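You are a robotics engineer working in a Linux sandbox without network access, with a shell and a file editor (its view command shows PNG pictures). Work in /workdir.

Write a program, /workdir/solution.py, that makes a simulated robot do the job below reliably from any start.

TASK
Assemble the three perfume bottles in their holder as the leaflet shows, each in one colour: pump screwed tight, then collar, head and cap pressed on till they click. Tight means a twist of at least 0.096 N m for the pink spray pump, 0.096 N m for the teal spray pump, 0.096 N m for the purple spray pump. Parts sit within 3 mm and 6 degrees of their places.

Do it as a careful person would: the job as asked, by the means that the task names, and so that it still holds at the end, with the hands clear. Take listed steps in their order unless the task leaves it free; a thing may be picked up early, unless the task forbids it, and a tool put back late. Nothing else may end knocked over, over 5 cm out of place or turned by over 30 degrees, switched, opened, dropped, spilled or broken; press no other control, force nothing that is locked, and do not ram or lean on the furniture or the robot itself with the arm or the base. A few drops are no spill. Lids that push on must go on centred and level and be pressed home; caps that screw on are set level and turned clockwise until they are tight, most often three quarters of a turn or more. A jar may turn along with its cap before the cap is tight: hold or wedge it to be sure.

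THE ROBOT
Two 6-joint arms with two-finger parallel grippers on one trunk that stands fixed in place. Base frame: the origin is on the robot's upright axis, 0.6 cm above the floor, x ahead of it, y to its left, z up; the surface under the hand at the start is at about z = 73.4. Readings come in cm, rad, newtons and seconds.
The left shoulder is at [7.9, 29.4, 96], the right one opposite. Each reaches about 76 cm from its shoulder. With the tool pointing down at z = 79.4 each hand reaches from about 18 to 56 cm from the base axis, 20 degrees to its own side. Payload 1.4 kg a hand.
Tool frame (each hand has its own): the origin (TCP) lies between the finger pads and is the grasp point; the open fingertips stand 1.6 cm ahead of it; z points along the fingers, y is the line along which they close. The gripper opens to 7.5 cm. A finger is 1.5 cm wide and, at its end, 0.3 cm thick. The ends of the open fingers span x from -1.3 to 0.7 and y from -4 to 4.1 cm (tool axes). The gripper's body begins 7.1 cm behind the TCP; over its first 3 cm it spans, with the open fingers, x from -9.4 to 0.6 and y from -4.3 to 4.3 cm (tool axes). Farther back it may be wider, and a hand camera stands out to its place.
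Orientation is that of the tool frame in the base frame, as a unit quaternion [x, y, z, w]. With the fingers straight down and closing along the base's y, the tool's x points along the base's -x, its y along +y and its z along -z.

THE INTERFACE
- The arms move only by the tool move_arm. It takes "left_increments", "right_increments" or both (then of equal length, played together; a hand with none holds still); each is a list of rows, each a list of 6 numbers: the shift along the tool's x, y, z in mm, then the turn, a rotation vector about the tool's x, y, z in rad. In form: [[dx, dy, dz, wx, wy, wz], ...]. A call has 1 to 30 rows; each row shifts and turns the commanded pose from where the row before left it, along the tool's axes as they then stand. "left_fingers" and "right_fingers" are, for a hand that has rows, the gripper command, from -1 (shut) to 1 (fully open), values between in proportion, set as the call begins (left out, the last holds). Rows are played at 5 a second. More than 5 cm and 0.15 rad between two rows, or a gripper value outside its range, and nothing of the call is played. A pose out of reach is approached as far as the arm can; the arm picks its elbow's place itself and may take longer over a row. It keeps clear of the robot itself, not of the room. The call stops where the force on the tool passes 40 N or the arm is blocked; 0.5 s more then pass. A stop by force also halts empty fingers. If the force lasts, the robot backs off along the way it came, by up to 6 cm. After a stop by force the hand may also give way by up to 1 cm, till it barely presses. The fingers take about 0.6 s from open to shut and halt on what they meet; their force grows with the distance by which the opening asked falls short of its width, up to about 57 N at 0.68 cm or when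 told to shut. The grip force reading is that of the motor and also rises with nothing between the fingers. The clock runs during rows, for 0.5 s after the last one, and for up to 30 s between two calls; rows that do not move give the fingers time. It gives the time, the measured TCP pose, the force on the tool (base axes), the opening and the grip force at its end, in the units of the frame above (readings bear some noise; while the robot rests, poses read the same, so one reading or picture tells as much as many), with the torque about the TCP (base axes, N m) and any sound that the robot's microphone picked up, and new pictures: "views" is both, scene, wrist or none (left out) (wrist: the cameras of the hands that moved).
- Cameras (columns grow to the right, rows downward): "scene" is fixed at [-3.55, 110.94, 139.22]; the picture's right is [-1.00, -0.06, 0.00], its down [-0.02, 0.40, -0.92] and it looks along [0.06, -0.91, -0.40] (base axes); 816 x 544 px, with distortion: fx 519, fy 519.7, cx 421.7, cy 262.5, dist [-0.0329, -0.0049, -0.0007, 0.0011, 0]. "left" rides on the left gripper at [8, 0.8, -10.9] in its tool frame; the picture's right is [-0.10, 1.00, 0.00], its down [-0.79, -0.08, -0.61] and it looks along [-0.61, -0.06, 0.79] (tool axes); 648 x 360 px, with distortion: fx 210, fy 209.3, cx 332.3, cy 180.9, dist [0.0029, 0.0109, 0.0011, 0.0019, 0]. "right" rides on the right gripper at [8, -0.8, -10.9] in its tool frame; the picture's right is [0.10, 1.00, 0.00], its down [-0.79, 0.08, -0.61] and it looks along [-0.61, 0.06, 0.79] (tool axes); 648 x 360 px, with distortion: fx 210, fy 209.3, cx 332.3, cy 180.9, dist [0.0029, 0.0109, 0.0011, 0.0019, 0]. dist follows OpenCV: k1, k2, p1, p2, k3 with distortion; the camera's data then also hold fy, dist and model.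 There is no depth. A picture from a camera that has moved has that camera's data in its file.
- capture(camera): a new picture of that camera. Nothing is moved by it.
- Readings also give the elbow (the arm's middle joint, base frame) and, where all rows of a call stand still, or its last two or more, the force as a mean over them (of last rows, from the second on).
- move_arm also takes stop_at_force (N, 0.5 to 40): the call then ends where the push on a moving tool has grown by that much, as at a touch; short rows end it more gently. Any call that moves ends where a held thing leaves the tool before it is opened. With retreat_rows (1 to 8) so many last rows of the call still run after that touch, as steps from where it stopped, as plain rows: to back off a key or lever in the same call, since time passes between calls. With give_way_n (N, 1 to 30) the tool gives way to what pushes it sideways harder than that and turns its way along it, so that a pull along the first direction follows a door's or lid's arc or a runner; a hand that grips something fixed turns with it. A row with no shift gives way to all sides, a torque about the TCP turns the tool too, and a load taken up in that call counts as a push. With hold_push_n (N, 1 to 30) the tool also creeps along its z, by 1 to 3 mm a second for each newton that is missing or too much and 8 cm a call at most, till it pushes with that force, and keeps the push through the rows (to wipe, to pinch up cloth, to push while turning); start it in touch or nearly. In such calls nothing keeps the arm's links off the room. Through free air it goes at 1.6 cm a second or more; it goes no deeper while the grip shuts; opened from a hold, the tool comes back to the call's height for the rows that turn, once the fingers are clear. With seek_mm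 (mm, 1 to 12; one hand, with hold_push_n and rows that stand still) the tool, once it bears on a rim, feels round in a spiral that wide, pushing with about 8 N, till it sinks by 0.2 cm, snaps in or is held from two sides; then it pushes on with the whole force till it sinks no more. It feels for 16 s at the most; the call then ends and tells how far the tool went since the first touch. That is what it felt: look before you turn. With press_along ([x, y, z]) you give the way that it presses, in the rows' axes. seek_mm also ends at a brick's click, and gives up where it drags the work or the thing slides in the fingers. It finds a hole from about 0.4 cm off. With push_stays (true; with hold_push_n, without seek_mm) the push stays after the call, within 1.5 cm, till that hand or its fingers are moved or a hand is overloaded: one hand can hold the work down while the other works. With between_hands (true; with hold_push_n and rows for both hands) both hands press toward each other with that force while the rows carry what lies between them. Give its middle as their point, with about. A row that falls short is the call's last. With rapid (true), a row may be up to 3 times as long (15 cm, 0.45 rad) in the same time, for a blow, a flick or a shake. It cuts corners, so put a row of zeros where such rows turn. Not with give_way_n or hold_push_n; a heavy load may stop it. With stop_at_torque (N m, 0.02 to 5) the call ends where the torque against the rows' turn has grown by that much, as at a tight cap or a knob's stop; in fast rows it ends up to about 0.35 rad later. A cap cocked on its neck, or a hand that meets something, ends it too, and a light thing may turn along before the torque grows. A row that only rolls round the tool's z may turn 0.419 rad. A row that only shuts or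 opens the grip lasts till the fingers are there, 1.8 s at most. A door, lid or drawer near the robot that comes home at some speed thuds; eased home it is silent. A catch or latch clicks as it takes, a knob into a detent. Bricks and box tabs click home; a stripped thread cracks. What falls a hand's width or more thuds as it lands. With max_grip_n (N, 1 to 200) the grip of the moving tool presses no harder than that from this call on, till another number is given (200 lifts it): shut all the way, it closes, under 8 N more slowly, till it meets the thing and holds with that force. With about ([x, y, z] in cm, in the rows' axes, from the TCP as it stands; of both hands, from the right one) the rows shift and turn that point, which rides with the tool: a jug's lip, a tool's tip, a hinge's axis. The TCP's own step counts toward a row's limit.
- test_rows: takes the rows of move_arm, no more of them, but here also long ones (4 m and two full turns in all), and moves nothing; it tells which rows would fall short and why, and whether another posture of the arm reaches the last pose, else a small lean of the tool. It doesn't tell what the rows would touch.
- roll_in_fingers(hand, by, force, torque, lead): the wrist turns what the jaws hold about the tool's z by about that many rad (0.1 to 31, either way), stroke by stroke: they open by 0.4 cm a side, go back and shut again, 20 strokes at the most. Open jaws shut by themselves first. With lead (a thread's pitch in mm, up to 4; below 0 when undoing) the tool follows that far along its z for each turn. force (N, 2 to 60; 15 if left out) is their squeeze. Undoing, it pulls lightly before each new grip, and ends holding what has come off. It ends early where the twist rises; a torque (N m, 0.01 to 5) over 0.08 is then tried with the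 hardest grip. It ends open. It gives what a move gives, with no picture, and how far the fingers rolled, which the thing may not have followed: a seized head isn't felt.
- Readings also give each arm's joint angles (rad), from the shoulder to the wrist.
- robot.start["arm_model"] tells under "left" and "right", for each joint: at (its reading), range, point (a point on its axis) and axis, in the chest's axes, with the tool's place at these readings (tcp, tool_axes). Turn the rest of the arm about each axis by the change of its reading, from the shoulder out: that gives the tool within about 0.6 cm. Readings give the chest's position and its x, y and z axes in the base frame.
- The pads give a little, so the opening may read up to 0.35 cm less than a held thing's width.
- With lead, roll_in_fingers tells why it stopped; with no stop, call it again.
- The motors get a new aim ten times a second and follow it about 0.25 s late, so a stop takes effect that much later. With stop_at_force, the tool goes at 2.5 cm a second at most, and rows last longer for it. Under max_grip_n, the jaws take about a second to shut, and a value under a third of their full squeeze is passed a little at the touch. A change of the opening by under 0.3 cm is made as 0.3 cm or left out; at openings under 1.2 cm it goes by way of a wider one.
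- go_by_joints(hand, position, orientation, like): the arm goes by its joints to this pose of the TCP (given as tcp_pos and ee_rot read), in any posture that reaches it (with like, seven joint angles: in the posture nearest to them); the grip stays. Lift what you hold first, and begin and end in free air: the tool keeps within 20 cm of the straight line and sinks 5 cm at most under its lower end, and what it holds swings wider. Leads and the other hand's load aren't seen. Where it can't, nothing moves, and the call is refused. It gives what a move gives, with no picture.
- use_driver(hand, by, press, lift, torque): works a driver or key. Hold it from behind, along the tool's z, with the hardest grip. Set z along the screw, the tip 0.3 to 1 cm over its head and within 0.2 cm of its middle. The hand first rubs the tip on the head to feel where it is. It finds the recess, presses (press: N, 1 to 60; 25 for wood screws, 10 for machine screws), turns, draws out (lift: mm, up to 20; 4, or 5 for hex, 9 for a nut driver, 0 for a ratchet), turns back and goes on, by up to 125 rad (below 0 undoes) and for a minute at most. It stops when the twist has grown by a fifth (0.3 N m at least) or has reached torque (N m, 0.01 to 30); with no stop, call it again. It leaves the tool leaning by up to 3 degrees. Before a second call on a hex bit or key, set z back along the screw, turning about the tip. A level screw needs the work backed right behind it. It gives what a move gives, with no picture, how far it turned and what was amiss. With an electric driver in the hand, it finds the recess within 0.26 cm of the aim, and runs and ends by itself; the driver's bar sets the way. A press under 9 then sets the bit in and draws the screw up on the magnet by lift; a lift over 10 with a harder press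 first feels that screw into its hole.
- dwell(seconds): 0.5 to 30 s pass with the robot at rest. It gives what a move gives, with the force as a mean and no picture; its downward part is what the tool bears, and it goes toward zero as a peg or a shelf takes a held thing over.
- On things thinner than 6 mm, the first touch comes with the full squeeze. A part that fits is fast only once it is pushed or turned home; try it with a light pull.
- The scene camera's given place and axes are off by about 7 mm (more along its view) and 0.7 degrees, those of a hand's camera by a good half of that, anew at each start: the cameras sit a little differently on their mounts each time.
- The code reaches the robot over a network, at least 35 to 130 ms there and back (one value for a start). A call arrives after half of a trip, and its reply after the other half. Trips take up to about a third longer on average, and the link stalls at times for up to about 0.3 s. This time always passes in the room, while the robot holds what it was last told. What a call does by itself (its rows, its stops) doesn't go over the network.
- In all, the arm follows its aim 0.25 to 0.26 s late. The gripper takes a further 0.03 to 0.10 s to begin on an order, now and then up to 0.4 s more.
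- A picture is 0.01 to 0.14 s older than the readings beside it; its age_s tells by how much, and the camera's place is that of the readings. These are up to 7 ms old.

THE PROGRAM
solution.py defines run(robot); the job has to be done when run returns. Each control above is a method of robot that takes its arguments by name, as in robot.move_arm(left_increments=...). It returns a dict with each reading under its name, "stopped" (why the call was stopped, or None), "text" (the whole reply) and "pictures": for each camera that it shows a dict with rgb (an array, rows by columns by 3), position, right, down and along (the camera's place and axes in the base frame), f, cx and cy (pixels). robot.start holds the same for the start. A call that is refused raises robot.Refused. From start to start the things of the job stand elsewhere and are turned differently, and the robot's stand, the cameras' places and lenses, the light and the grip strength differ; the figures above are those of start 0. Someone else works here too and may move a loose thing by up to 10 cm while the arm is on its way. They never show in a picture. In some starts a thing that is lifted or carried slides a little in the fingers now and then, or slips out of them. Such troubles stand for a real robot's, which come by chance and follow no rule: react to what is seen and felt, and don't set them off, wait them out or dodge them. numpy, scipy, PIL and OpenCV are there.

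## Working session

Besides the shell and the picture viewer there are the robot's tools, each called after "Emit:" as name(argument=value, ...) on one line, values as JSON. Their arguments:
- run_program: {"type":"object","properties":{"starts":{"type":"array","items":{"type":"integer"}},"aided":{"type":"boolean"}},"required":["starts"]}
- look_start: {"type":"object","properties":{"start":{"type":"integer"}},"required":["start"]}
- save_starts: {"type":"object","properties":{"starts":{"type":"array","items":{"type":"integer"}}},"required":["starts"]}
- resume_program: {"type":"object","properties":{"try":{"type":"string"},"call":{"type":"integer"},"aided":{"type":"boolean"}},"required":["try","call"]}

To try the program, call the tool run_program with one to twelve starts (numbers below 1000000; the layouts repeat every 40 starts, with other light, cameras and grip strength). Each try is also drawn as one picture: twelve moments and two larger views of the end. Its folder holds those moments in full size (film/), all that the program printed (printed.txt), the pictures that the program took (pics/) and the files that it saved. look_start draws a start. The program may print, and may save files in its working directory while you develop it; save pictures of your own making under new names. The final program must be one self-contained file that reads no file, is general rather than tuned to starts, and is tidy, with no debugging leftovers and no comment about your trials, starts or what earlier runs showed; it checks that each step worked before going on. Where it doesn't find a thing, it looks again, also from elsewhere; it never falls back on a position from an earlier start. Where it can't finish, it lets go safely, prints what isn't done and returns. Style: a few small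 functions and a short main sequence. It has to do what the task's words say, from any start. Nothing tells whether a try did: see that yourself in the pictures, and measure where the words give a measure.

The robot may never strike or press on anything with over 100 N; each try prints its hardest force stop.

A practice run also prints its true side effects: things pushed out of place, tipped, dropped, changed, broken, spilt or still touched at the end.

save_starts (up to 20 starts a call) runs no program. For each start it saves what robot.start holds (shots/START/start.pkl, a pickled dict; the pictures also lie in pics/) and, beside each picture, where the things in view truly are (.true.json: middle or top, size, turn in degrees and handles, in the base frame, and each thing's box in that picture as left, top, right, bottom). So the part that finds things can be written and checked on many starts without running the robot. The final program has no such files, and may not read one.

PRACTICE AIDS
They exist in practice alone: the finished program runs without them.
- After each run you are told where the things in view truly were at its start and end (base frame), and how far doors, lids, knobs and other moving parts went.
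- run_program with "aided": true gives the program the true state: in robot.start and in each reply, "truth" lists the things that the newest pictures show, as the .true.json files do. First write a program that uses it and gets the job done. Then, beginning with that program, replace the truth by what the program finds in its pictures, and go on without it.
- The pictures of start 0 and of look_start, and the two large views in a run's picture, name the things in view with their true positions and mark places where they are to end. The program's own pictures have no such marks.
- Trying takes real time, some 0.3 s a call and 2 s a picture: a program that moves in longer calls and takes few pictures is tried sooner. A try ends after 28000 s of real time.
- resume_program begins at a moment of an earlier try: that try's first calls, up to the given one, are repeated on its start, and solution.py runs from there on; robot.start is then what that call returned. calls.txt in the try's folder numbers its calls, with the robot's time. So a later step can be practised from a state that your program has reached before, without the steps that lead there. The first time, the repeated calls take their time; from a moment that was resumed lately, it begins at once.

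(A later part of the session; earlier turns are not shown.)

```bash
cd /workdir; cat src/a_*.py src/b_*.py src/c_*.py
```

```text
"""Assemble three perfume bottles in their holder: bottle, pump, collar, head and cap.

Lengths are in cm. The world frame is the base frame shifted so that the table top is z = 0.
A Kalman filter fits the outlines of all things to the hand cameras' pictures and, with them,
the errors of both arms. Grasps and paths are planned against that model of the room.
"""
import collections
import copy
import itertools

import cv2
import numpy as np
from scipy.spatial.transform import Rotation

# ---------------------------------------------------------------- geometry

X, Y, Z = np.eye(3)
DOWN = np.diag([-1.0, 1.0, -1.0])
norm = np.linalg.norm
inv = np.linalg.inv


def rot(vector):
    return Rotation.from_rotvec(vector).as_matrix()


def rotvec(matrix):
    return Rotation.from_matrix(matrix).as_rotvec()


def pose(position=(0, 0, 0), axes=np.eye(3)):
    result = np.zeros(np.broadcast_shapes(np.shape(position)[:-1], axes.shape[:-2]) + (4, 4))
    result[..., :3, :3], result[..., :3, 3], result[..., 3, 3] = axes, position, 1
    return result


def apply(frame, points):
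    offset = frame[:3, 3] if frame.ndim == 2 else frame[:, None, :3, 3]
    return points @ np.swapaxes(frame[..., :3, :3], -1, -2) + offset


def local(frame, points):
    return (points - frame[:3, 3]) @ frame[:3, :3]


def shifted(frames, shift):
    return pose(shift) @ frames


def nudge(frame, twist):
    """Shift a frame and turn it about its own origin, both in the outer axes."""
    return pose(frame[:3, 3] + twist[:3], rot(twist[3:]) @ frame[:3, :3])


def gap(start, end):
    """The twist that nudges start to end."""
    return np.r_[end[:3, 3] - start[:3, 3], rotvec(end[:3, :3] @ start[:3, :3].T)]


def lever(offset):
    """Matrix that carries a twist over to a point at the given offset."""
    result = np.eye(6)
    result[:3, 3:] = np.cross(np.eye(3), offset).T
    return result


def unit(vectors):
    return vectors / (norm(vectors, axis=-1, keepdims=True) + 1e-12)


def heading(vector):
    return np.arctan2(vector[1], vector[0])


def spins(count):
    """Poses that are evenly turned about z."""
    return pose(axes=rot(np.outer(np.arange(count) * 2 * np.pi / count, Z)))


def tool_axes(yaw, tilt=0.0):
    """Tool axes with level jaws: fingers down, leaned forward by tilt, then turned by yaw."""
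    return rot(np.multiply.outer(yaw, Z)) @ rot(np.multiply.outer(tilt, -Y)) @ DOWN


def as_balls(points):
    """Points as balls without size."""
    return np.concatenate([points, 0 * points[..., :1]], -1)


def box_distance(points, half):
    excess = np.abs(points) - half
    return norm(np.maximum(excess, 0), axis=-1) + np.minimum(excess.max(-1), 0)


# ---------------------------------------------------------------- kinematics

SHOULDERS = {"left": np.array([6.0, 30.0, 96.0]), "right": np.array([6.0, -30.0, 96.0])}
LINKS = np.array([[0, 0, 0], [2.0, 0, 0], [0, 0, 26.4], [24.5, 0, 6.0], [7.4, 0, 0], [0, 0, 0]])
JOINT_AXES = np.array([Z, Y, Y, Y, Z, X])
TOOL = pose([16.63, 0, -4.4], rot(Y * np.pi / 2))
LOWEST = np.array([-2.5, -1.53, -1.25, -1.535, -1.535, -2.059])
HIGHEST = np.array([2.5, 2.05, 1.48, 1.535, 1.535, 2.059])


def link_frames(joints):
    """The frames of the six joints and of the tool, from the shoulder."""
    frames = [np.eye(4)]
    for link, axis, angle in zip(LINKS, JOINT_AXES, np.transpose(joints)):
        frames.append(frames[-1] @ pose(link, rot(np.multiply.outer(angle, axis))))
    return np.array(frames[1:] + [frames[-1] @ TOOL])


def joint_twists(joints):
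    """The tool's twist for a unit turn of each joint, as columns."""
    frames = link_frames(joints)[..., :3, :]
    axes = np.einsum("n...ij,nj->n...i", frames[:6, ..., :3], JOINT_AXES)
    return np.moveaxis(np.concatenate([np.cross(axes, frames[6, ..., 3] - frames[:6, ..., 3]), axes], -1), 0, -1)


def shifting_rates(joints):
    """The joints' turns that shift the tool along x and y, as columns; damped where the arm is stretched."""
    twists = joint_twists(joints) / np.array([100, 100, 100, 1, 1, 1])[:, None]
    crosswise = np.swapaxes(twists, -1, -2)
    return np.linalg.solve(crosswise @ twists + 0.015 ** 2 * np.eye(6), crosswise[..., :2]) / 100


def weight_torques(joints):
    """Rough torques (N m) that the arm's own weight puts on its joints."""
    frames = link_frames(joints)
    centres = np.vstack([frames[2:5, :3, 3], apply(frames[6], np.array([-4.4, 0, -9.0]))])
    weights = np.outer([1.0, 0.8, 0.5, 0.7], -0.098 * Z)
    return np.array([np.cross(centres - frame[:3, 3], weights)[max(j - 1, 0) if j < 5 else 3:].sum(0)
                     @ frame[:3, :3] @ JOINT_AXES[j] for j, frame in enumerate(frames[:6])])


def solve_joints(tools):
    """Joint angles for tool poses given from the shoulder, and their room to the limits."""
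    side, along = tools[..., :3, 0], tools[..., :3, 2]
    wrist = tools[..., :3, 3] - TOOL[0, 3] * along + TOOL[2, 3] * side
    swing = np.arctan2(wrist[..., 1], wrist[..., 0])
    out = np.stack([np.cos(swing), np.sin(swing), 0 * swing], -1)
    across = np.cross(Z, out)
    pitch = np.arctan2(-along[..., 2], (along * out).sum(-1))
    veer = np.arcsin(np.clip((along * across).sum(-1), -1, 1))
    hinge = np.sin(pitch)[..., None] * out + np.cos(pitch)[..., None] * Z
    roll = np.arctan2((tools[..., :3, 1] * hinge).sum(-1), -(side * hinge).sum(-1))
    reach = (wrist * out).sum(-1) - LINKS[1, 0] - LINKS[4, 0] * np.cos(pitch)
    rise = wrist[..., 2] + LINKS[4, 0] * np.sin(pitch)
    upper, fore = norm(LINKS[2]), norm(LINKS[3])
    bend = np.arccos(np.clip((reach ** 2 + rise ** 2 - upper ** 2 - fore ** 2) / (2 * upper * fore), -1, 1))
    shoulder = np.arctan2(reach, rise) - np.arctan2(fore * np.sin(bend), upper + fore * np.cos(bend))
    elbow = bend - np.arctan2(LINKS[3, 0], LINKS[3, 2])
    joints = np.stack([swing, shoulder, elbow, pitch - shoulder - elbow, veer, roll], -1)
    return joints, np.minimum(joints - LOWEST, HIGHEST - joints).min(-1)


# ---------------------------------------------------------------- things

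COLOURS = ("pink", "teal", "purple")  # from left to right, as on the leaflet
KINDS = ("bottle", "pump", "collar", "head", "cap")  # in the leaflet's order
POCKET_HALF, POCKET_STEP, POCKET_FLOOR, HOLDER_TOP = np.array([1.82, 2.21]), 8.5, 0.58, 2.12
# Heights above the bottle's foot at which a part rests loosely, and at which it is home.
SEATS = {"pump": (5.78, 5.24), "collar": (5.33, 5.2), "head": (7.5, 7.0), "cap": (5.63, 5.55)}
CORNERS = np.array([[1, 1], [-1, 1], [-1, -1], [1, -1]])


class Prism:
    """An upright prism on a rounded rectangle; given one half width only, a cylinder."""

    def __init__(self, bottom, top, half_x, half_y=None, radius=None, bevel=0.05):
        self.bottom, self.top, self.radius = bottom, top, radius or half_x
        self.half = np.array([half_x, half_y or half_x])
        angles = (np.arange(32) + 0.5) * np.pi / 16
        circle = np.c_[np.cos(angles), np.sin(angles)]
        rings = [(bottom, 0), (top - bevel, 0), (top - 0.3 * bevel, 0.3 * bevel), (top, 0.9 * bevel)]
        self.corners = np.vstack([np.c_[np.sign(circle) * (self.half - self.radius) + circle * (self.radius - inset),
                                        np.full(32, height)] for height, inset in rings])

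    def distance(self, points):
        aside = box_distance(points[..., :2], self.half - self.radius) - self.radius
        above = np.maximum(self.bottom - points[..., 2], points[..., 2] - self.top)
        return np.hypot(np.maximum(aside, 0), np.maximum(above, 0)) + np.minimum(np.maximum(aside, above), 0)


SHAPES = {
    "bottle": [Prism(0, 5.2, 2.08, 1.68, 0.28, 0.22), Prism(5.2, 6.2, 0.76)],
    "pump": [Prism(0, 1.5, 1.03)],
    "collar": [Prism(0, 0.35, 1.65), Prism(0, 1.65, 1.4, bevel=0.1)],
    "head": [Prism(0, 1.3, 0.68)],
    "cap": [Prism(0, 3.6, 1.64, bevel=0.1)],
    "holder": [Prism(0, HOLDER_TOP, 3.5, 12.5, 0.05)],
    "block": [Prism(0, 5.1, 8.5, 1.6, 0.2, 0.1)],
    "leaflet": [Prism(0, 30.0, 8.5, 21.0, 0.1)],
}
PUMP_RODS = [Prism(-4.27, -1.45, 0.15), Prism(-1.0, 0, 0.36), Prism(1.55, 2.45, 0.2)]  # tube, body, stem
POCKET = Prism(POCKET_FLOOR, 20, *POCKET_HALF, 0.05)
HOLDER_RIMS = [np.c_[CORNERS * half + [0, offset], np.full(4, HOLDER_TOP)] for half, offset in
               [(SHAPES["holder"][0].half, 0)] + [(POCKET_HALF, k * POCKET_STEP) for k in (-1, 0, 1)]]


class Thing:
    """A part or a fixture. While an arm holds it, its place is kept in that hand's frame."""

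    def __init__(self, kind, colour, place=np.eye(4)):
        self.kind, self.colour, self.place = kind, colour, place
        self.prisms = SHAPES[kind]
        self.rods = PUMP_RODS if kind == "pump" else []
        self.arm = None
        self.handled = False
        self.tumbled = False  # whether its outline leaves open which end is which
        self.turned = 0  # how far it has been screwed on
        self.presses = 0
        self.misses = 0  # pictures in a row that didn't show it where it should be

    def __str__(self):
        return f"{self.colour} {self.kind}"

    def at(self, place):
        twin = copy.copy(self)
        twin.place, twin.arm, twin.misses = place, None, 0
        return twin

    @property
    def frame(self):
        return self.arm.hand @ self.place if self.arm else self.place

    @property
    def middle(self):
        return apply(self.frame, Z * self.prisms[-1].top / 2)

    @property
    def skin(self):
        """A few points of the surface, in the thing's own frame."""
        return np.vstack([prism.corners[1::5] for prism in self.prisms] + [rod.corners[::24] for rod in self.rods])

    def distance(self, points):
        points = local(self.frame, points)
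        distance = np.min([prism.distance(points) for prism in self.prisms + self.rods], axis=0)
        for offset in (-POCKET_STEP, 0, POCKET_STEP) if self.kind == "holder" else ():
            distance = np.maximum(distance, -POCKET.distance(points - offset * Y))
        return distance

    def rests(self):
        """The poses in which the part can rest on the table, the usual one first."""
        turns = {"bottle": [0 * X, X, Y, 2 * X], "pump": [Y], "collar": [0 * Y, 1.12 * Y, 2 * Y]}.get(self.kind, [0 * Y, Y, 2 * Y])
        corners = np.vstack([prism.corners for prism in self.prisms])
        return [pose(-(corners @ axes[2]).min() * Z, axes) for axes in rot(np.array(turns) * np.pi / 2)]

    def join(self, part):
        """Make a part that is home a piece of this bottle's shape."""
        lift = SEATS[part.kind][1]
        self.prisms = self.prisms[:{"head": 3, "cap": 2}.get(part.kind, 1)]
        self.prisms += [Prism(prism.bottom + lift, prism.top + lift, prism.radius) for prism in part.prisms]
        self.rods = [Prism(rod.bottom + SEATS["pump"][1], rod.top + SEATS["pump"][1], rod.radius) for rod in PUMP_RODS[2:]]


# ---------------------------------------------------------------- the hand's shape

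FULL_OPENING = 7.5
PAD = np.array([0, 0, 0.9])  # the middle of the fingertip pads, in the hand's frame
OPEN_TIP = np.array([0.6, 3.88, 1.42])  # the corner of an open finger that its camera sees topmost
# Sections of a finger: z, least x, greatest x and thickness.
FINGER = np.array([[1.63, -0.6, 0.55, 0.25], [0.2, -1.6, 0.7, 0.45], [-1.8, -2.9, 0.7, 0.9],
                   [-3.9, -4.4, 0.7, 1.7], [-5.4, -9.4, 0.7, 2.35], [-7.0, -9.4, 0.7, 2.35]])
# Balls round the gripper's body, the camera's rod and the camera: centre and radius.
BODY = np.array([[x, y, -8.5, 2.0] for x in (-1.2, -4.4, -7.6) for y in (-3.2, 0, 3.2)]
                + [[-4.4, 0, z, 3.3] for z in (-12, -15, -18)]
                + [[x, 0, -12, 1.3] for x in (1, 3.5, 6)] + [[8.8, 0, -12, 2.2]])


def finger_corners(opening, sections=FINGER):
    """Corners of both fingers, by finger, section and corner."""
    return np.array([[[[x, side * (opening / 2 + y), z] for x in (least, (least + most) / 2, most) for y in (0, thick)]
                      for z, least, most, thick in sections] for side in (-1, 1)])


def hand_balls(opening):
    """The hand as balls (centre and radius) in its own frame."""
    sections = np.vstack([FINGER, (FINGER[1:4] + FINGER[:3]) / 2])
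    points = finger_corners(opening, sections).reshape(-1, 3)
    return np.vstack([np.c_[points, np.zeros(len(points))], BODY])


# ---------------------------------------------------------------- pictures

GREY_PATCH = np.s_[305:345, 230:400]  # the gripper's body, which gives the white balance


def sample(image, pixels):
    pixels = pixels.astype(np.float32)
    flat = pixels[None] if pixels.ndim == 2 else pixels
    values = cv2.remap(image, flat[..., 0], flat[..., 1], cv2.INTER_LINEAR, borderMode=cv2.BORDER_REPLICATE)
    return (values[0] if pixels.ndim == 2 else values).astype(np.float32) / 255


def colour_masks(rgb):
    logs = np.log(cv2.GaussianBlur(rgb.astype(np.float32), (0, 0), 0.7) + 6)
    logs -= logs[GREY_PATCH].mean((0, 1))
    red, light, blue = logs[..., 0] - logs[..., 1], logs[..., 1], logs[..., 2] - logs[..., 1]
    neutral = np.hypot(red, blue) < 0.16
    gleaming = (light > 0.9) & (red > 0.14) & (blue > 0.5 * red) & (blue < 1.15 * red)
    masks = {"pink": (red > 0.36) & (blue > -0.04) & (blue < 0.75 * red) | gleaming,
             "purple": (blue > 0.2) & (red > 0.1) & (blue > 0.9 * red),
             "teal": (red < -0.17) & (blue > 0.6 * red - 0.1),
             "wooden": (blue < -0.15) & (red > 0.03) & (red < 0.1 - 1.1 * blue),
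             "white": neutral & (light > 0.55),
             "black": neutral & (light < 0.4)}
    wood = masks["wooden"]
    masks["pale"] = wood
    if wood.sum() > 1000:  # the holder's wood is yellower and lighter than the table's
        yellow = blue * np.median(red[wood]) / np.median(blue[wood]) - red
        masks["pale"] = wood * np.clip((yellow + 0.12 * (light - np.median(light[wood]))) / 0.16, 0, 1)
    masks = {name: (mask * 255).astype(np.uint8) for name, mask in masks.items()}
    masks["purple"] = cv2.dilate(masks["purple"], np.ones((3, 3))) * (blue > -0.05)  # its edge drowns in the wood's colour
    return masks


class Picture:
    """A hand camera's picture with the state in which the arm took it."""

    def __init__(self, data, arm):
        self.arm, self.posture, self.opening = arm, arm.posture, arm.opening
        self.rgb = np.ascontiguousarray(data["rgb"], np.uint8)
        self.size = np.array(self.rgb.shape[1::-1])
        self.focal = np.array([data["f"], data.get("fy", data["f"])])
        self.centre = np.array([data["cx"], data["cy"]])
        self.distortion = np.array(data.get("dist", np.zeros(5)))
        self.masks = colour_masks(self.rgb)
        self.free = self.beside_gripper()

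    @property
    def camera(self):
        return self.arm.true_hand(self.posture) @ self.arm.mount

    def project(self, points):
        """Pixels of points that are given in the camera's frame."""
        x, y = np.moveaxis(points[..., :2] / np.maximum(points[..., 2:], 0.1), -1, 0)
        k1, k2, p1, p2 = self.distortion[:4]
        square = np.minimum(x * x + y * y, 4)
        radial = 1 + k1 * square + k2 * square ** 2 + 2 * np.clip(p1 * y + p2 * x, -0.01, 0.01)
        return np.stack([x * radial + p2 * square, y * radial + p1 * square], -1) * self.focal + self.centre

    def ray(self, pixel):
        ray = np.r_[(pixel - self.centre) / self.focal, 1]
        return ray + np.r_[(pixel - self.project(ray)) / self.focal, 0]

    def point_at(self, pixel, height):
        camera = self.camera
        ray = camera[:3, :3] @ self.ray(pixel)
        return camera[:3, 3] + ray * (height - camera[2, 3]) / min(ray[2], -0.01)

    def beside_gripper(self):
        """Mask of what neither the picture's border nor the hand itself hides."""
        hidden = np.full(self.rgb.shape[:2], 255, np.uint8)
        hidden[1:-1, 1:-1] = 0
        solids = [finger[k:k + 2].reshape(-1, 3) for finger in finger_corners(self.opening) for k in range(5)]
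        solids.append(np.array(list(itertools.product((0.7, -4), (-5.5, 5.5), (-6.0, -13)))))
        for solid in solids:
            pixels = self.project(local(self.arm.mount, solid))
            cv2.fillConvexPoly(hidden, cv2.convexHull(np.round(pixels).astype(np.int32)), 255)
        return 255 - cv2.dilate(hidden, np.ones((7, 7)))


def fingertip_pixels(pictures):
    """The open fingertips, which stay sharp in the mean of pictures from different places."""
    mean = np.mean([picture.rgb[..., 0] for picture in pictures], axis=0, dtype=np.float32)
    tips = []
    for side in (-1, 1):
        guess = pictures[0].project(local(pictures[0].arm.mount, OPEN_TIP * [1, side, 1]))
        left, top = np.round(guess).astype(int) - 35
        window = cv2.resize(mean[top:top + 70, left:left + 70], None, fx=4, fy=4, interpolation=cv2.INTER_CUBIC)
        dark = np.percentile(window[-40:], 8)
        mask = window < dark + 0.4 * (np.percentile(window, 60) - dark)
        labels = cv2.connectedComponents(mask.astype(np.uint8))[1]
        rows, columns = np.nonzero(labels == np.bincount(labels[-1], labels[-1] > 0).argmax())
        corner = np.array([columns[rows < rows.min() + 8].mean(), rows.min()])
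        tips.append((corner + 0.5) / 4 - 0.5 + [left, top])
    return tips


# ---------------------------------------------------------------- outlines

class Outline:
    """Points on the outline that a thing should show in a picture."""

    def __init__(self, thing, picture, camera):
        self.thing, self.picture, self.camera = thing, picture, camera
        self.view = inv(camera) @ thing.frame
        self.range = norm(thing.middle - camera[:3, 3])
        solids = HOLDER_RIMS if thing.kind == "holder" else [prism.corners for prism in thing.prisms]
        solids = [apply(self.view, solid) for solid in solids]
        self.hulls, self.points, self.normals = [], np.zeros((0, 3)), np.zeros((0, 2))
        pixels = picture.project(np.vstack(solids))
        self.low, self.high = pixels.min(0) - 3, pixels.max(0) + 3
        if thing.kind in (*KINDS, "holder") and (self.high > 0).all() and (self.low < picture.size).all():
            self.trace(solids)
        self.whole = max(len(self.points), 1)

    def trace(self, solids):
        owners = []
        for index, solid in enumerate(solids):
            if self.thing.kind == "holder":
                solid = np.vstack([np.linspace(a, b, 12) for a, b in zip(solid, np.roll(solid, 1, 0))])
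                solid = solid[solid[:, 2] > 0.4 * norm(solid[:, :2], axis=1)]
            if len(solid) < 14 or solid[:, 2].min() < 1:
                continue
            flat = (solid[:, :2] / solid[:, 2:]).astype(np.float32)
            start = solid[cv2.convexHull(flat, returnPoints=False).ravel()]
            corners = self.picture.project(start)
            sides = np.roll(corners, -1, 0) - corners
            normals = unit(sides[:, ::-1] * [1, -1])
            ends = np.cumsum(norm(sides, axis=1))
            steps = np.arange(0.01, ends[-1] - 0.01, max(1.5, ends[-1] / 90))
            side = np.searchsorted(ends, steps)
            rest = ((ends[side] - steps) / norm(sides[side], axis=1))[:, None]
            is_pocket = self.thing.kind == "holder" and index > 0
            self.points = np.vstack([self.points, start[side] * rest + np.roll(start, -1, 0)[side] * (1 - rest)])
            self.normals = np.vstack([self.normals, normals[side] * (-1 if is_pocket else 1)])
            owners += [len(self.hulls)] * len(side)
            real = norm(sides, axis=1) > 1e-3
            self.hulls.append((normals[real], (normals * corners).sum(1)[real]))
        if self.thing.kind != "holder" and len(self.hulls) > 1:
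            outside = self.outside(self.pixels)
            outside[owners, np.arange(len(owners))] = np.inf
            self.keep(outside.min(0) > 1)

    @property
    def pixels(self):
        return self.picture.project(self.points)

    def outside(self, pixels):
        """How far pixels lie outside each of the thing's convex pieces."""
        return np.array([(pixels @ normals.T - offsets).max(1) for normals, offsets in self.hulls])

    def keep(self, chosen):
        self.points, self.normals = self.points[chosen], self.normals[chosen]

    def in_sight(self, points, others):
        """Which of the points no other thing hides or blends with."""
        if not len(points):
            return np.zeros(0, bool)
        pixels, eye = self.picture.project(points), self.camera[:3, 3]
        clear = sample(self.picture.free, pixels) > 0.9
        for other in others:
            if other.thing is self.thing or (other.low > pixels.max(0)).any() or (other.high < pixels.min(0)).any():
                continue
            if other.thing.kind not in KINDS:
                clear &= ~blocks_sight(other.thing, apply(self.camera, points), eye)
            elif other.hulls and (other.range < self.range or other.thing.colour == self.thing.colour
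                                  or self.thing.kind not in KINDS):
                clear &= other.outside(pixels).min(0) > 2
        return clear

    def contrast(self, reach):
        """The best share of the outline that has the thing's colour inside only, and the points' shifts."""
        mask, pixels = self.picture.masks[self.thing.colour], self.pixels
        steps = np.linspace(-reach, reach, 2 * int(min(reach, 12)) + 1)
        turns = np.linspace(-reach, reach, 7) / 2 if self.thing.kind == "holder" else [0]
        moves = np.stack(np.meshgrid(steps, steps, turns), -1).reshape(-1, 1, 3)
        spokes = (pixels - pixels.mean(0))[:, ::-1] * [1, -1]
        spokes /= norm(spokes, axis=1).max() + 1e-9
        some = slice(0, None, len(pixels) // 50 + 1)
        places, across = pixels[some] + moves[..., :2] + moves[..., 2:] * spokes[some], self.normals[some] * max(1.2, reach / 10)
        scores = (sample(mask, places - across) - sample(mask, places + across)).mean(1)
        best = np.argmax(scores - 0.1 * norm(moves[:, 0], axis=1) / (reach + 1))
        return scores[best], moves[best, :, :2] + moves[best, :, 2:] * spokes

    def edge_offsets(self, offsets, reach):
        """How far out the picture's edge lies from each point, and where there is one."""
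        pixels, rgb = self.pixels, self.picture.rgb

        def across(image, offsets, steps):
            return sample(image, pixels[:, None] + (offsets[:, None] + steps)[..., None] * self.normals[:, None])

        steps = np.arange(-reach, reach + 0.1, 0.5)
        if self.thing.kind == "holder":
            inner, outer = (np.log(across(rgb, offsets + d, steps)[..., 1] + 0.03) for d in (-0.7, 0.7))
            strength = (inner - outer) * across(self.picture.masks["wooden"], offsets - 2, steps) / 0.07
        else:
            mask = self.picture.masks[self.thing.colour]
            strength = sum(across(mask, offsets - d, steps) - across(mask, offsets + d, steps)
                           for d in (0.5, 1.5, 2.5)) / 2.2
        offsets = offsets + steps[(strength * (1 - 0.03 * np.abs(steps))).argmax(1)]
        for _ in range(2):
            profile = across(rgb, offsets, np.arange(-2, 2.1, 0.5)) ** 1.8
            inner, outer = profile[:, :2].mean(1), profile[:, -2:].mean(1)
            weights, shade = inner - outer, unit(inner + outer)
            if self.thing.kind in KINDS:
                weights = weights - 0.8 * shade * (weights * shade).sum(1, keepdims=True)
            share = np.einsum("nkc,nc->nk", profile - outer[:, None], weights)
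            share /= ((inner - outer) * weights).sum(1, keepdims=True) + 1e-9
            offsets = offsets + 0.5 * np.clip(share[:, 1:-1], -0.2, 1.2).sum(1) - 1.75
        return offsets, strength.max(1) > 1

    def rod_offsets(self, others, shift, reach):
        """Points on the middle line of a pump's white rods, their normals and offsets."""
        spots = np.array([[height, rod.radius] for rod in self.thing.rods
                          for height in np.arange(rod.bottom + 0.25, rod.top - 0.15, 0.15)])
        points = apply(self.view, np.outer(spots[:, 0], Z))
        pixels = self.picture.project(points)
        widths = np.maximum(spots[:, 1] * self.picture.focal[0] / np.maximum(points[:, 2], 1), 1)
        normals = unit((self.picture.project(points + 0.01 * self.view[:3, 2]) - pixels)[:, ::-1] * [1, -1])
        steps = (normals @ shift)[:, None] + np.arange(-reach, reach + 0.1, 0.125)

        def blue(offsets):
            places = pixels[:, None] + (steps + offsets[:, None])[..., None] * normals[:, None]
            return sample(self.picture.rgb, places).min(-1)

        rises = [blue(side * (widths - 0.8)) - blue(side * (widths + 0.8)) for side in (-1, 1)]
        best = np.arange(len(points)), cv2.blur(rises[0] + rises[1], (7, 1)).argmax(1)
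        found = np.minimum(*rises)[best] > 0.02 + 0.1 * blue(0 * widths)[best]
        found &= self.in_sight(points, others) & (self.outside(pixels).min(0) > 2)
        return points[found], normals[found], steps[best][found]

    def slopes(self, points, normals):
        """Change of the points' offsets with a twist of the thing, in world axes."""
        depth = points[:, 2:]
        push = np.c_[normals, -(normals * points[:, :2] / depth).sum(1)] * self.picture.focal[0] / depth
        axes = self.camera[:3, :3]
        return np.c_[push @ axes.T, np.cross(points - self.view[:3, 3], push) @ axes.T]


def blocks_sight(fixture, points, eye):
    """Which points lie behind a box-shaped fixture; the holder's pockets are open."""
    prism, points, eye = fixture.prisms[0], local(fixture.frame, points), local(fixture.frame, eye)
    rays = eye - points + 1e-9
    crossings = [(np.r_[side * (prism.half + 0.15), height] - points) / rays
                 for side, height in ((-1, prism.bottom - 1), (1, prism.top + 0.15))]
    enters, leaves = np.minimum(*crossings).max(1), np.maximum(*crossings).min(1)
    hidden = (enters < leaves) & (leaves > 0) & (enters < 1)
    if fixture.kind == "holder":
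        for pocket in np.outer((-1, 0, 1), [0, POCKET_STEP]):
            ends = points[:, :2], (points + leaves[:, None] * rays)[:, :2]
            hidden &= np.max([box_distance(end - pocket, POCKET_HALF) for end in ends], axis=0) > 0
    return hidden


class Match:
    """The edges found along an outline, as normal equations for the thing's twist."""

    def __init__(self, outline, others, search, reach):
        self.thing = outline.thing
        self.plain = len(outline.points) > 0.6 * outline.whole and outline.range < 40
        self.filled = sample(outline.picture.masks[self.thing.colour], outline.pixels - 2.5 * outline.normals).mean()
        shifts = outline.contrast(search)[1] if search > reach else 0 * outline.normals
        shift, expected = shifts[0], (outline.normals * shifts).sum(1)
        offsets, found = outline.edge_offsets(expected, reach)
        inner, outer = (sample(outline.picture.rgb, outline.pixels + d * outline.normals).max(1) for d in (-1.2, 1.2))
        self.share = np.mean(found & (np.abs(offsets) < 1) | (inner < 0.6 * outer))  # a face may mirror the black hand
        self.found = found.mean() > (0.2 if self.thing.kind not in KINDS else 0.4) and found.sum() >= 8
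        expected = expected[found]
        slopes, offsets = outline.slopes(outline.points[found], outline.normals[found]), offsets[found]
        slopes = np.c_[slopes, outline.normals[found], np.ones(len(offsets))]
        if self.thing.rods:
            points, normals, more = outline.rod_offsets(others, shift, max(reach, min(search, 8)))
            slopes = np.vstack([slopes, np.c_[outline.slopes(points, normals), normals, np.zeros(len(more))]])
            offsets, expected = np.r_[offsets, more], np.r_[expected, normals @ shift]
        weights = 1 / (1 + ((offsets - expected) / (0.3 * reach)) ** 2) ** 2 / (0.25 * reach) ** 2
        # The last three unknowns let a whole outline shift and swell a little, and are eliminated.
        matrix = slopes.T @ (slopes * weights[:, None]) + np.diag([0] * 6 + [100, 100, 25])
        vector = slopes.T @ (weights * offsets)
        carry = matrix[:6, 6:] @ inv(matrix[6:, 6:])
        self.matrix, self.vector = matrix[:6, :6] - carry @ matrix[6:, :6], vector[:6] - carry @ vector[6:]
```

```bash
cd /workdir; cat src/d_*.py src/e_*.py
```

```text
# ---------------------------------------------------------------- the model of the room

STANDING = np.array([1, 1, 0.01, 0.002, 0.002, 0.2])  # doubt about a thing that stands on the table
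LYING = np.array([1, 1, 0.5, 0.15, 0.15, 0.15])


class World:
    """All things and both arms' errors, with one joint covariance."""

    def __init__(self, robot):
        self.covariance = np.zeros((0, 0))
        self.slots = {}
        self.things = {}
        self.lost = {(colour, kind): Thing(kind, colour) for kind in KINDS for colour in COLOURS}
        self.overview = []  # pictures of the whole table
        self.arms = [Arm(robot, side, self) for side in SHOULDERS]

    def doubt(self, owner, deviations, anew=False):
        """Add to the uncertainty of an arm or a thing, or set it anew."""
        if owner not in self.slots:
            self.slots[owner] = len(self.covariance) + np.arange(len(deviations))
            self.covariance = np.pad(self.covariance, (0, len(deviations)))
        slot = self.slots[owner]
        if anew:
            self.fade(slot, 0)
        self.covariance[slot, slot] += np.square(deviations)

    def fade(self, slot, factor):
        self.covariance[slot] *= factor
        self.covariance[:, slot] *= factor

    def add(self, thing, deviations):
        self.things[thing.colour, thing.kind] = thing
        self.lost.pop((thing.colour, thing.kind), None)
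        self.doubt(str(thing), deviations, anew=True)

    def lose(self, thing):
        self.lost[thing.colour, thing.kind] = self.things.pop((thing.colour, thing.kind)).at(thing.frame)

    def fasten(self, part):
        self.things[part.colour, "bottle"].join(self.things.pop((part.colour, part.kind)))

    def correct(self, step):
        for arm in self.arms:
            arm.correct(step[self.slots[arm]])
        for thing in self.things.values():
            thing.place = nudge(thing.place, step[self.slots[str(thing)]])

    def constrain(self, thing, frame, deviations, support=None):
        """Correct the model by knowing how a thing rests on the table or on another thing."""
        slopes = self.thing_slopes(thing)
        if support:
            slopes -= lever(frame[:3, 3] - support.frame[:3, 3]) @ self.thing_slopes(support)
        spread = self.covariance @ slopes.T
        gain = spread @ inv(slopes @ spread + np.diag(np.square(deviations)))
        self.correct(gain @ gap(thing.frame, frame))
        self.covariance = self.covariance - gain @ spread.T

    def hand_slopes(self, arm, posture, point):
        """Twist of a point that rides with the hand, by all unknowns."""
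        slopes = np.zeros((6, len(self.covariance)))
        slopes[:, self.slots[arm]] = lever(point - arm.true_hand(posture)[:3, 3]) @ arm.error_slopes(posture)
        return slopes

    def thing_slopes(self, thing):
        slopes, axes = np.zeros((6, len(self.covariance))), np.eye(3)
        if thing.arm:
            slopes, axes = self.hand_slopes(thing.arm, thing.arm.posture, thing.frame[:3, 3]), thing.arm.hand[:3, :3]
        slopes[:, self.slots[str(thing)]] = np.kron(np.eye(2), axes)
        return slopes

    def hand_over(self, thing, arm):
        """From now on the thing rides with this arm's hand or, given None, rests where it is."""
        slot, before = self.slots[str(thing)], self.thing_slopes(thing)
        thing.place, thing.arm = inv(arm.hand) @ thing.frame if arm else thing.frame, arm
        after, change = self.thing_slopes(thing), np.eye(len(self.covariance))
        change[slot] += after[:, slot].T @ (before - after)
        self.covariance = change @ self.covariance @ change.T

    def outlines(self, picture):
        camera = picture.camera
        return [Outline(thing, picture, camera) for thing in self.things.values()]

    def matches(self, picture, covariance, widest, reach):
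        """Each visible thing's match, with the slopes of its twist against the camera."""
        outlines = self.outlines(picture)
        camera_slopes = self.hand_slopes(picture.arm, picture.posture, np.zeros(3))
        for outline in outlines:
            outline.keep(outline.in_sight(outline.points, outlines))
            if len(outline.points) >= 10:
                slopes = self.thing_slopes(outline.thing) - lever(outline.thing.frame[:3, 3]) @ camera_slopes
                moves = outline.slopes(outline.points, outline.normals)
                spread = np.sqrt(np.max((moves @ (slopes @ covariance @ slopes.T) * moves).sum(1)) + 1e-6)
                yield Match(outline, outlines, min(3 * spread, widest), reach), slopes

    def observe(self, picture):
        """Correct the model by a picture. Gives, for things in view, the share of outline that fits."""
        size = len(self.covariance)
        change, covariance, matches = np.zeros(size), self.covariance, []
        for widest, reach in ((24, 4), (12, 4), (0, 3), (0, 2), (0, 2)):
            matches = list(self.matches(picture, covariance, widest, reach))
            matrix, vector = np.zeros((size, size)), np.zeros(size)
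            for match, slopes in matches:
                if match.found and (reach > 2 or match.share > 0.3):
                    matrix += slopes.T @ match.matrix @ slopes
                    vector += slopes.T @ match.vector
            covariance = np.linalg.solve(np.eye(size) + self.covariance @ matrix, self.covariance)
            step = covariance @ (vector + matrix @ change) - change
            change += step
            self.correct(step)
        self.covariance = (covariance + covariance.T) / 2
        for match, _ in matches:
            match.thing.misses = 0 if match.filled > 0.25 else match.thing.misses + match.plain
        return {match.thing: match.share for match, _ in matches}

    def refit(self, picture, shares, things, owner, deviations):
        """Where things fit a picture badly, try with more doubt about an arm or a thing; undo that unless it helps."""
        def fit(shares):
            return np.mean([shares.get(thing, 0) for thing in things])

        if not things or fit(shares) > 0.3:
            return shares
        states, covariance = {each: vars(each).copy() for each in (*self.arms, *self.things.values())}, self.covariance.copy()
        self.doubt(owner, deviations)
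        better = self.observe(picture)
        if fit(better) > fit(shares) + 0.25:
            return better
        self.covariance = covariance
        for each, state in states.items():
            vars(each).update(state)
        return shares

    def clearance(self, balls, skip=(), table=True):
        """Least distance of each set of balls (centre and radius) from the table and the things on it."""
        points, radii = balls[..., :3], balls[..., 3]
        room = (points[..., 2] - radii).min(-1) + (0 if table else np.inf)
        for thing in self.things.values():
            if thing not in skip and not thing.arm:
                size = 20 if thing.kind == "holder" or thing.kind == "block" else 30 if thing.kind == "leaflet" else 8
                near = np.square(points - thing.middle).sum(-1) < np.square(size + radii)
                distances = np.full(radii.shape, np.inf)
                distances[near] = thing.distance(points[near]) - radii[near]
                room = np.minimum(room, distances.min(-1) - (0.7 if thing.kind == "leaflet" else 0))
        return room


# ---------------------------------------------------------------- arms

# An arm's errors, six numbers a row: shift of the tool (x, y) with height and turn of the base, joint offsets,
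# sag per torque, backlash, twist of the tool, and a twist that is new in each posture.
USUAL_ERRORS = np.array([[0.2, 0, -74.0, 0, -0.016, 0], [0] * 6, [0, 0.0009, 0.0004, 0.011, 0.018, 0],
                         [0.0022, 0.0004, 0.0003, 0.0004, 0.0007, 0.0007], [0] * 6, [0] * 6])
ERROR_DOUBTS = np.array([[0.4, 0.4, 1.0, 0.004, 0.006, 0.003], [0.012, 0.015, 0.015, 0.055, 0.04, 0.045],
                         [0, 0.001, 0.002, 0.004, 0.006, 0.004], [0.0005] * 6,
                         [0.3, 0.3, 0.3, 0.008, 0.012, 0.025], [0.04] * 3 + [0.0015] * 3])
ERROR_DRIFT = np.array([[0.02] * 3 + [0.0004] * 3, [0.0006] * 6] + [[0] * 6] * 4)
ASTRAY = np.array([[0.5] * 3 + [0] * 3, [0.012] * 6] + [[0] * 6] * 4)  # doubt about an arm whose picture doesn't fit
# Most of the shift makes up for the joint offsets in a middle posture, and it turns no joint by more than this.
MIDDLE_TWISTS, MOST_SHIFTING = joint_twists(np.array([0, 0.2, 0.15, 1.22, 0, 0]))[:2], 0.16
STIFFNESS = np.array([80, 80, 80, 10, 10, 10])  # N m per rad
BEAM_MIDDLE, BEAM_HALF = np.array([0, 0, 83.3]), np.array([16.3, 43, 4.3])  # carries the shoulders; base frame
SHOULDER_HALF = np.array([7.0, 7.0, 6.0])


class Trouble(Exception):
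    """A step has not worked."""


class Posture:
    """Joint angles, the side of its backlash that each joint rests on, and the torques on them."""

    def __init__(self, joints, lash):
        self.joints, self.lash, self.torques = joints, lash, weight_torques(joints)


class Arm:
    """One arm: its readings, its command and where its hand truly is."""

    def __init__(self, robot, side, world):
        self.robot, self.side, self.world = robot, side, world
        self.shoulder = SHOULDERS[side]
        self.errors = USUAL_ERRORS.copy()
        self.posture = self.picture = None
        self.slack = np.zeros(6)  # by which the joints trail their command in free air
        self.clicks = 0
        self.tried = []  # hand poses that have been worked at since the last success
        self.least_opening = 0  # below which the jaws have lost what they held
        world.doubt(self, ERROR_DOUBTS.ravel())
        self.read(robot.start)
        self.command = self.reading
        data = robot.start["pictures"][side]
        axes = Rotation.from_matrix(np.transpose([data["right"], data["down"], data["along"]])).as_matrix()
        self.mount = inv(self.reading) @ pose(data["position"], axes)

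    @property
    def held(self):
        return next((thing for thing in self.world.things.values() if thing.arm is self), None)

    def read(self, reply):
        self.reply = reply
        axes = Rotation.from_quat(reply[f"{self.side}_ee_rot"]).as_matrix()
        self.reading = pose(reply[f"{self.side}_tcp_pos"], axes)
        self.opening, self.squeeze = reply[f"{self.side}_gripper_width"], reply[f"{self.side}_finger_force"]
        self.force, self.moment = (np.array(reply[f"{self.side}_{name}"]) for name in ("ft_force", "moment"))
        self.clicks += any(sound in str(reply.get("heard")) for sound in ("snap", "click"))
        joints = solve_joints(shifted(self.reading, -self.shoulder))[0]
        lash = np.clip(self.posture.lash - (joints - self.posture.joints) / 0.0022, -1, 1) if self.posture else 0 * joints
        self.take(Posture(joints, lash))

    def take(self, posture):
        """Go over to another posture; the farther off it is, the less the known errors hold."""
        way = norm(posture.joints - self.posture.joints) if self.posture else 0
        kept = 0.9 * np.exp(-way / 0.3)
        self.errors = np.vstack([self.errors[:5], kept * self.errors[5]])
        self.world.fade(self.world.slots[self][-6:], kept)
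        drift = ERROR_DRIFT * np.sqrt(way)
        drift[5] = ERROR_DOUBTS[5] * np.sqrt(1 - kept ** 2)
        self.world.doubt(self, drift.ravel())
        self.posture = posture
        self.hand = self.true_hand(posture)

    def correct(self, step):
        self.errors = self.errors + step.reshape(6, 6)
        self.hand = self.true_hand(self.posture)

    @property
    def base(self):
        return nudge(pose(self.shoulder), self.errors[0] * [0, 0, 1, 1, 1, 1])

    def shifting(self, joints):
        """The joint errors that shift the tool, and their rates per shift."""
        rates, shift = shifting_rates(joints), self.errors[0, :2] - MIDDLE_TWISTS @ self.errors[1]
        rates = rates / np.maximum(np.abs(rates @ shift).max(-1) / MOST_SHIFTING, 1)[..., None, None]
        return rates @ shift, rates

    def joint_errors(self, joints, torques):
        return self.shifting(joints)[0] + self.errors[1] + self.errors[2] * torques

    def true_joints(self, posture):
        return posture.joints + self.joint_errors(posture.joints, posture.torques) + self.errors[3] * posture.lash

    def true_hand(self, posture):
        return nudge(self.base @ link_frames(self.true_joints(posture))[6] @ nudge(pose(), self.errors[4]), self.errors[5])

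    def error_slopes(self, posture):
        hand, twists = self.true_hand(posture), joint_twists(self.true_joints(posture))
        shifts = twists @ self.shifting(posture.joints)[1]
        return np.hstack([shifts, lever(hand[:3, 3] - self.base[:3, 3])[:, 2:], twists - shifts @ MIDDLE_TWISTS,
                          twists * posture.torques, twists * posture.lash, np.kron(np.eye(2), hand[:3, :3]), np.eye(6)])

    def joints_for(self, hands, torques=None, rounds=1):
        """Joint readings that bring the hand to true poses, and their room to the limits."""
        joints = true = solve_joints(inv(self.base) @ hands @ inv(nudge(pose(), self.errors[4])))[0]
        for _ in range(rounds):
            joints = true - self.joint_errors(joints, self.posture.torques if torques is None else torques)
        return joints, np.minimum(np.minimum(joints - LOWEST, HIGHEST - joints).min(-1), true[..., 2] - LOWEST[2])

    def exact_joints(self, hand):
        return self.joints_for(hand, weight_torques(self.joints_for(hand)[0]), 4)[0]

    def hands_at(self, joints):
        true = joints + self.joint_errors(joints, self.posture.torques)
        return self.base @ link_frames(true)[6] @ nudge(pose(), self.errors[4])

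    def balls(self, hands, opening):
        """The hand, its wrist motor and its forearm at these poses as balls, and their room to the robot's body."""
        balls = hand_balls(opening)
        elbow, wrist, tool = shifted(link_frames(self.joints_for(hands)[0])[[2, 4, 6]], self.shoulder)
        centres = np.hstack([apply(tool, balls[:, :3]), apply(wrist, np.array([6.5 * Z])),
                             apply(elbow, np.linspace(LINKS[3], [6, 0, 6], 4))])
        radii = np.tile(np.r_[balls[:, 3], [4.3] * 5], (len(hands), 1))
        room = np.minimum(box_distance(centres - BEAM_MIDDLE, BEAM_HALF), box_distance(centres - self.shoulder, SHOULDER_HALF))
        return np.dstack([apply(hands @ inv(tool), centres), radii]), (room - radii).min(1)

    def rows_to(self, command):
        """Advance the command to a pose by as few rows as may be, rounded as the robot rounds them."""
        twist = gap(self.command, command)
        for left in range(int(max(norm(twist[:3]) / 4.8, norm(twist[3:]) / 0.145)), -1, -1):
            step = gap(pose(), inv(self.command) @ command) / (left + 1)
            step = np.r_[step[:3].round(2), step[3:].round(3)]
            self.command = self.command @ nudge(pose(), step)
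            yield (step * [10, 10, 10, 1, 1, 1]).round(3).tolist()

    def play(self, commands, opening=None, **options):
        """Send commanded poses."""
        if opening is not None:
            options[f"{self.side}_fingers"] = float(np.clip(2 * opening / FULL_OPENING - 1, -1, 1))
        rows = [row for command in commands for row in self.rows_to(command)]
        for first in range(0, len(rows), 30):
            try:
                self.read(self.robot.move_arm(**{f"{self.side}_increments": rows[first:first + 30]}, **options))
                stopped = self.reply["stopped"]
            except self.robot.Refused as refusal:
                stopped = refusal
            if stopped or "out of reach" in self.reply["text"]:
                self.command = self.reading
            if stopped:
                raise Trouble(f"the {self.side} arm was stopped: {stopped}")
            if self.held and self.opening < self.least_opening:
                raise Trouble(f"the {self.held} has slipped out")

    def snap(self):
        """Come to rest and take a picture."""
        self.play([self.command], views="wrist")
        self.picture = Picture(self.reply["pictures"][self.side], self)
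        return self.picture

    def look(self):
        """Correct the model by a new picture. Gives, for things in view, the share of outline that fits."""
        shares = self.world.observe(self.snap())
        landmarks = [thing for thing in shares if not thing.arm]
        return self.world.refit(self.picture, shares, landmarks if len(landmarks) > 1 else [], self, ASTRAY.ravel())

    def aim(self):
        """The joint angles that are commanded now."""
        return solve_joints(shifted(self.command, -self.shoulder))[0]

    def change_to(self, hand):
        """The change of the joint angles that takes the hand to a true pose."""
        return self.exact_joints(hand) - self.exact_joints(self.hand)

    def drive(self, path, **options):
        self.play(list(shifted(link_frames(np.array(path))[6], self.shoulder)), **options)

    def slide(self, hand, step=1.0, **options):
        """Move the hand straight to a true pose, by changing the command as much as the hand is off."""
        twist, aim = gap(self.hand, hand), self.aim()
        count = int(max(norm(twist[:3]) / step, norm(twist[3:]) / (0.05 * step))) + 1
        self.drive([aim + self.change_to(nudge(self.hand, twist * (k + 1) / count)) for k in range(count)], **options)

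    def strain(self, force):
        """The change of the command that makes the blocked hand push down with a force."""
        return joint_twists(self.true_joints(self.posture))[2] * -force / 100 / STIFFNESS

    def relax(self):
        """Stop pushing."""
        self.drive(np.linspace(self.aim(), self.posture.joints + self.slack, 4)[1:])

    def settle(self, hand, within=0.06, tries=8):
        """Correct the command until the hand rests at a true pose."""
        for _ in range(tries):
            if norm(gap(self.hand, hand) * [1, 1, 0.7, 3, 3, 3]) < within:
                break
            self.drive([self.aim() + 0.7 * self.change_to(hand)])
            if norm(gap(self.command, self.reading)[:3]) > 3.5:
                self.relax()
                raise Trouble(f"something is in the {self.side} hand's way")

    def joint_path(self, waypoints, pace=1.0):
        """Joint angles through the waypoints, in steps that one row can take."""
        path = []
        for start, end in zip(waypoints, waypoints[1:]):
            tools = link_frames(np.linspace(start, end, 9))[6]
            steps = inv(tools[:-1]) @ tools[1:]
            size = max(norm(steps[:, :3, 3], axis=1).max() / 3.0, norm(rotvec(steps[:, :3, :3]), axis=1).max() / 0.12)
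            path += list(np.linspace(start, end, int(8 * size / pace) + 2)[1:])

    def follow(self, waypoints, pace=1.0, **options):
        self.drive(self.joint_path([self.aim(), *waypoints], pace), **options)

    def calibrate_mount(self, pictures):
        """Place the camera against the fingers by where it sees their tips."""
        rays = [self.mount[:3, :3] @ pictures[0].ray(tip) for tip in fingertip_pixels(pictures)]
        first, second = (ray / ray[2] for ray in rays)
        position = OPEN_TIP * [1, 0, 1] - (first + second) * OPEN_TIP[1] / norm(second - first)
        if norm(position - self.mount[:3, 3]) < 1.8:
            self.mount[:3, 3] = position
        for picture in pictures:
            picture.free = picture.beside_gripper()
```

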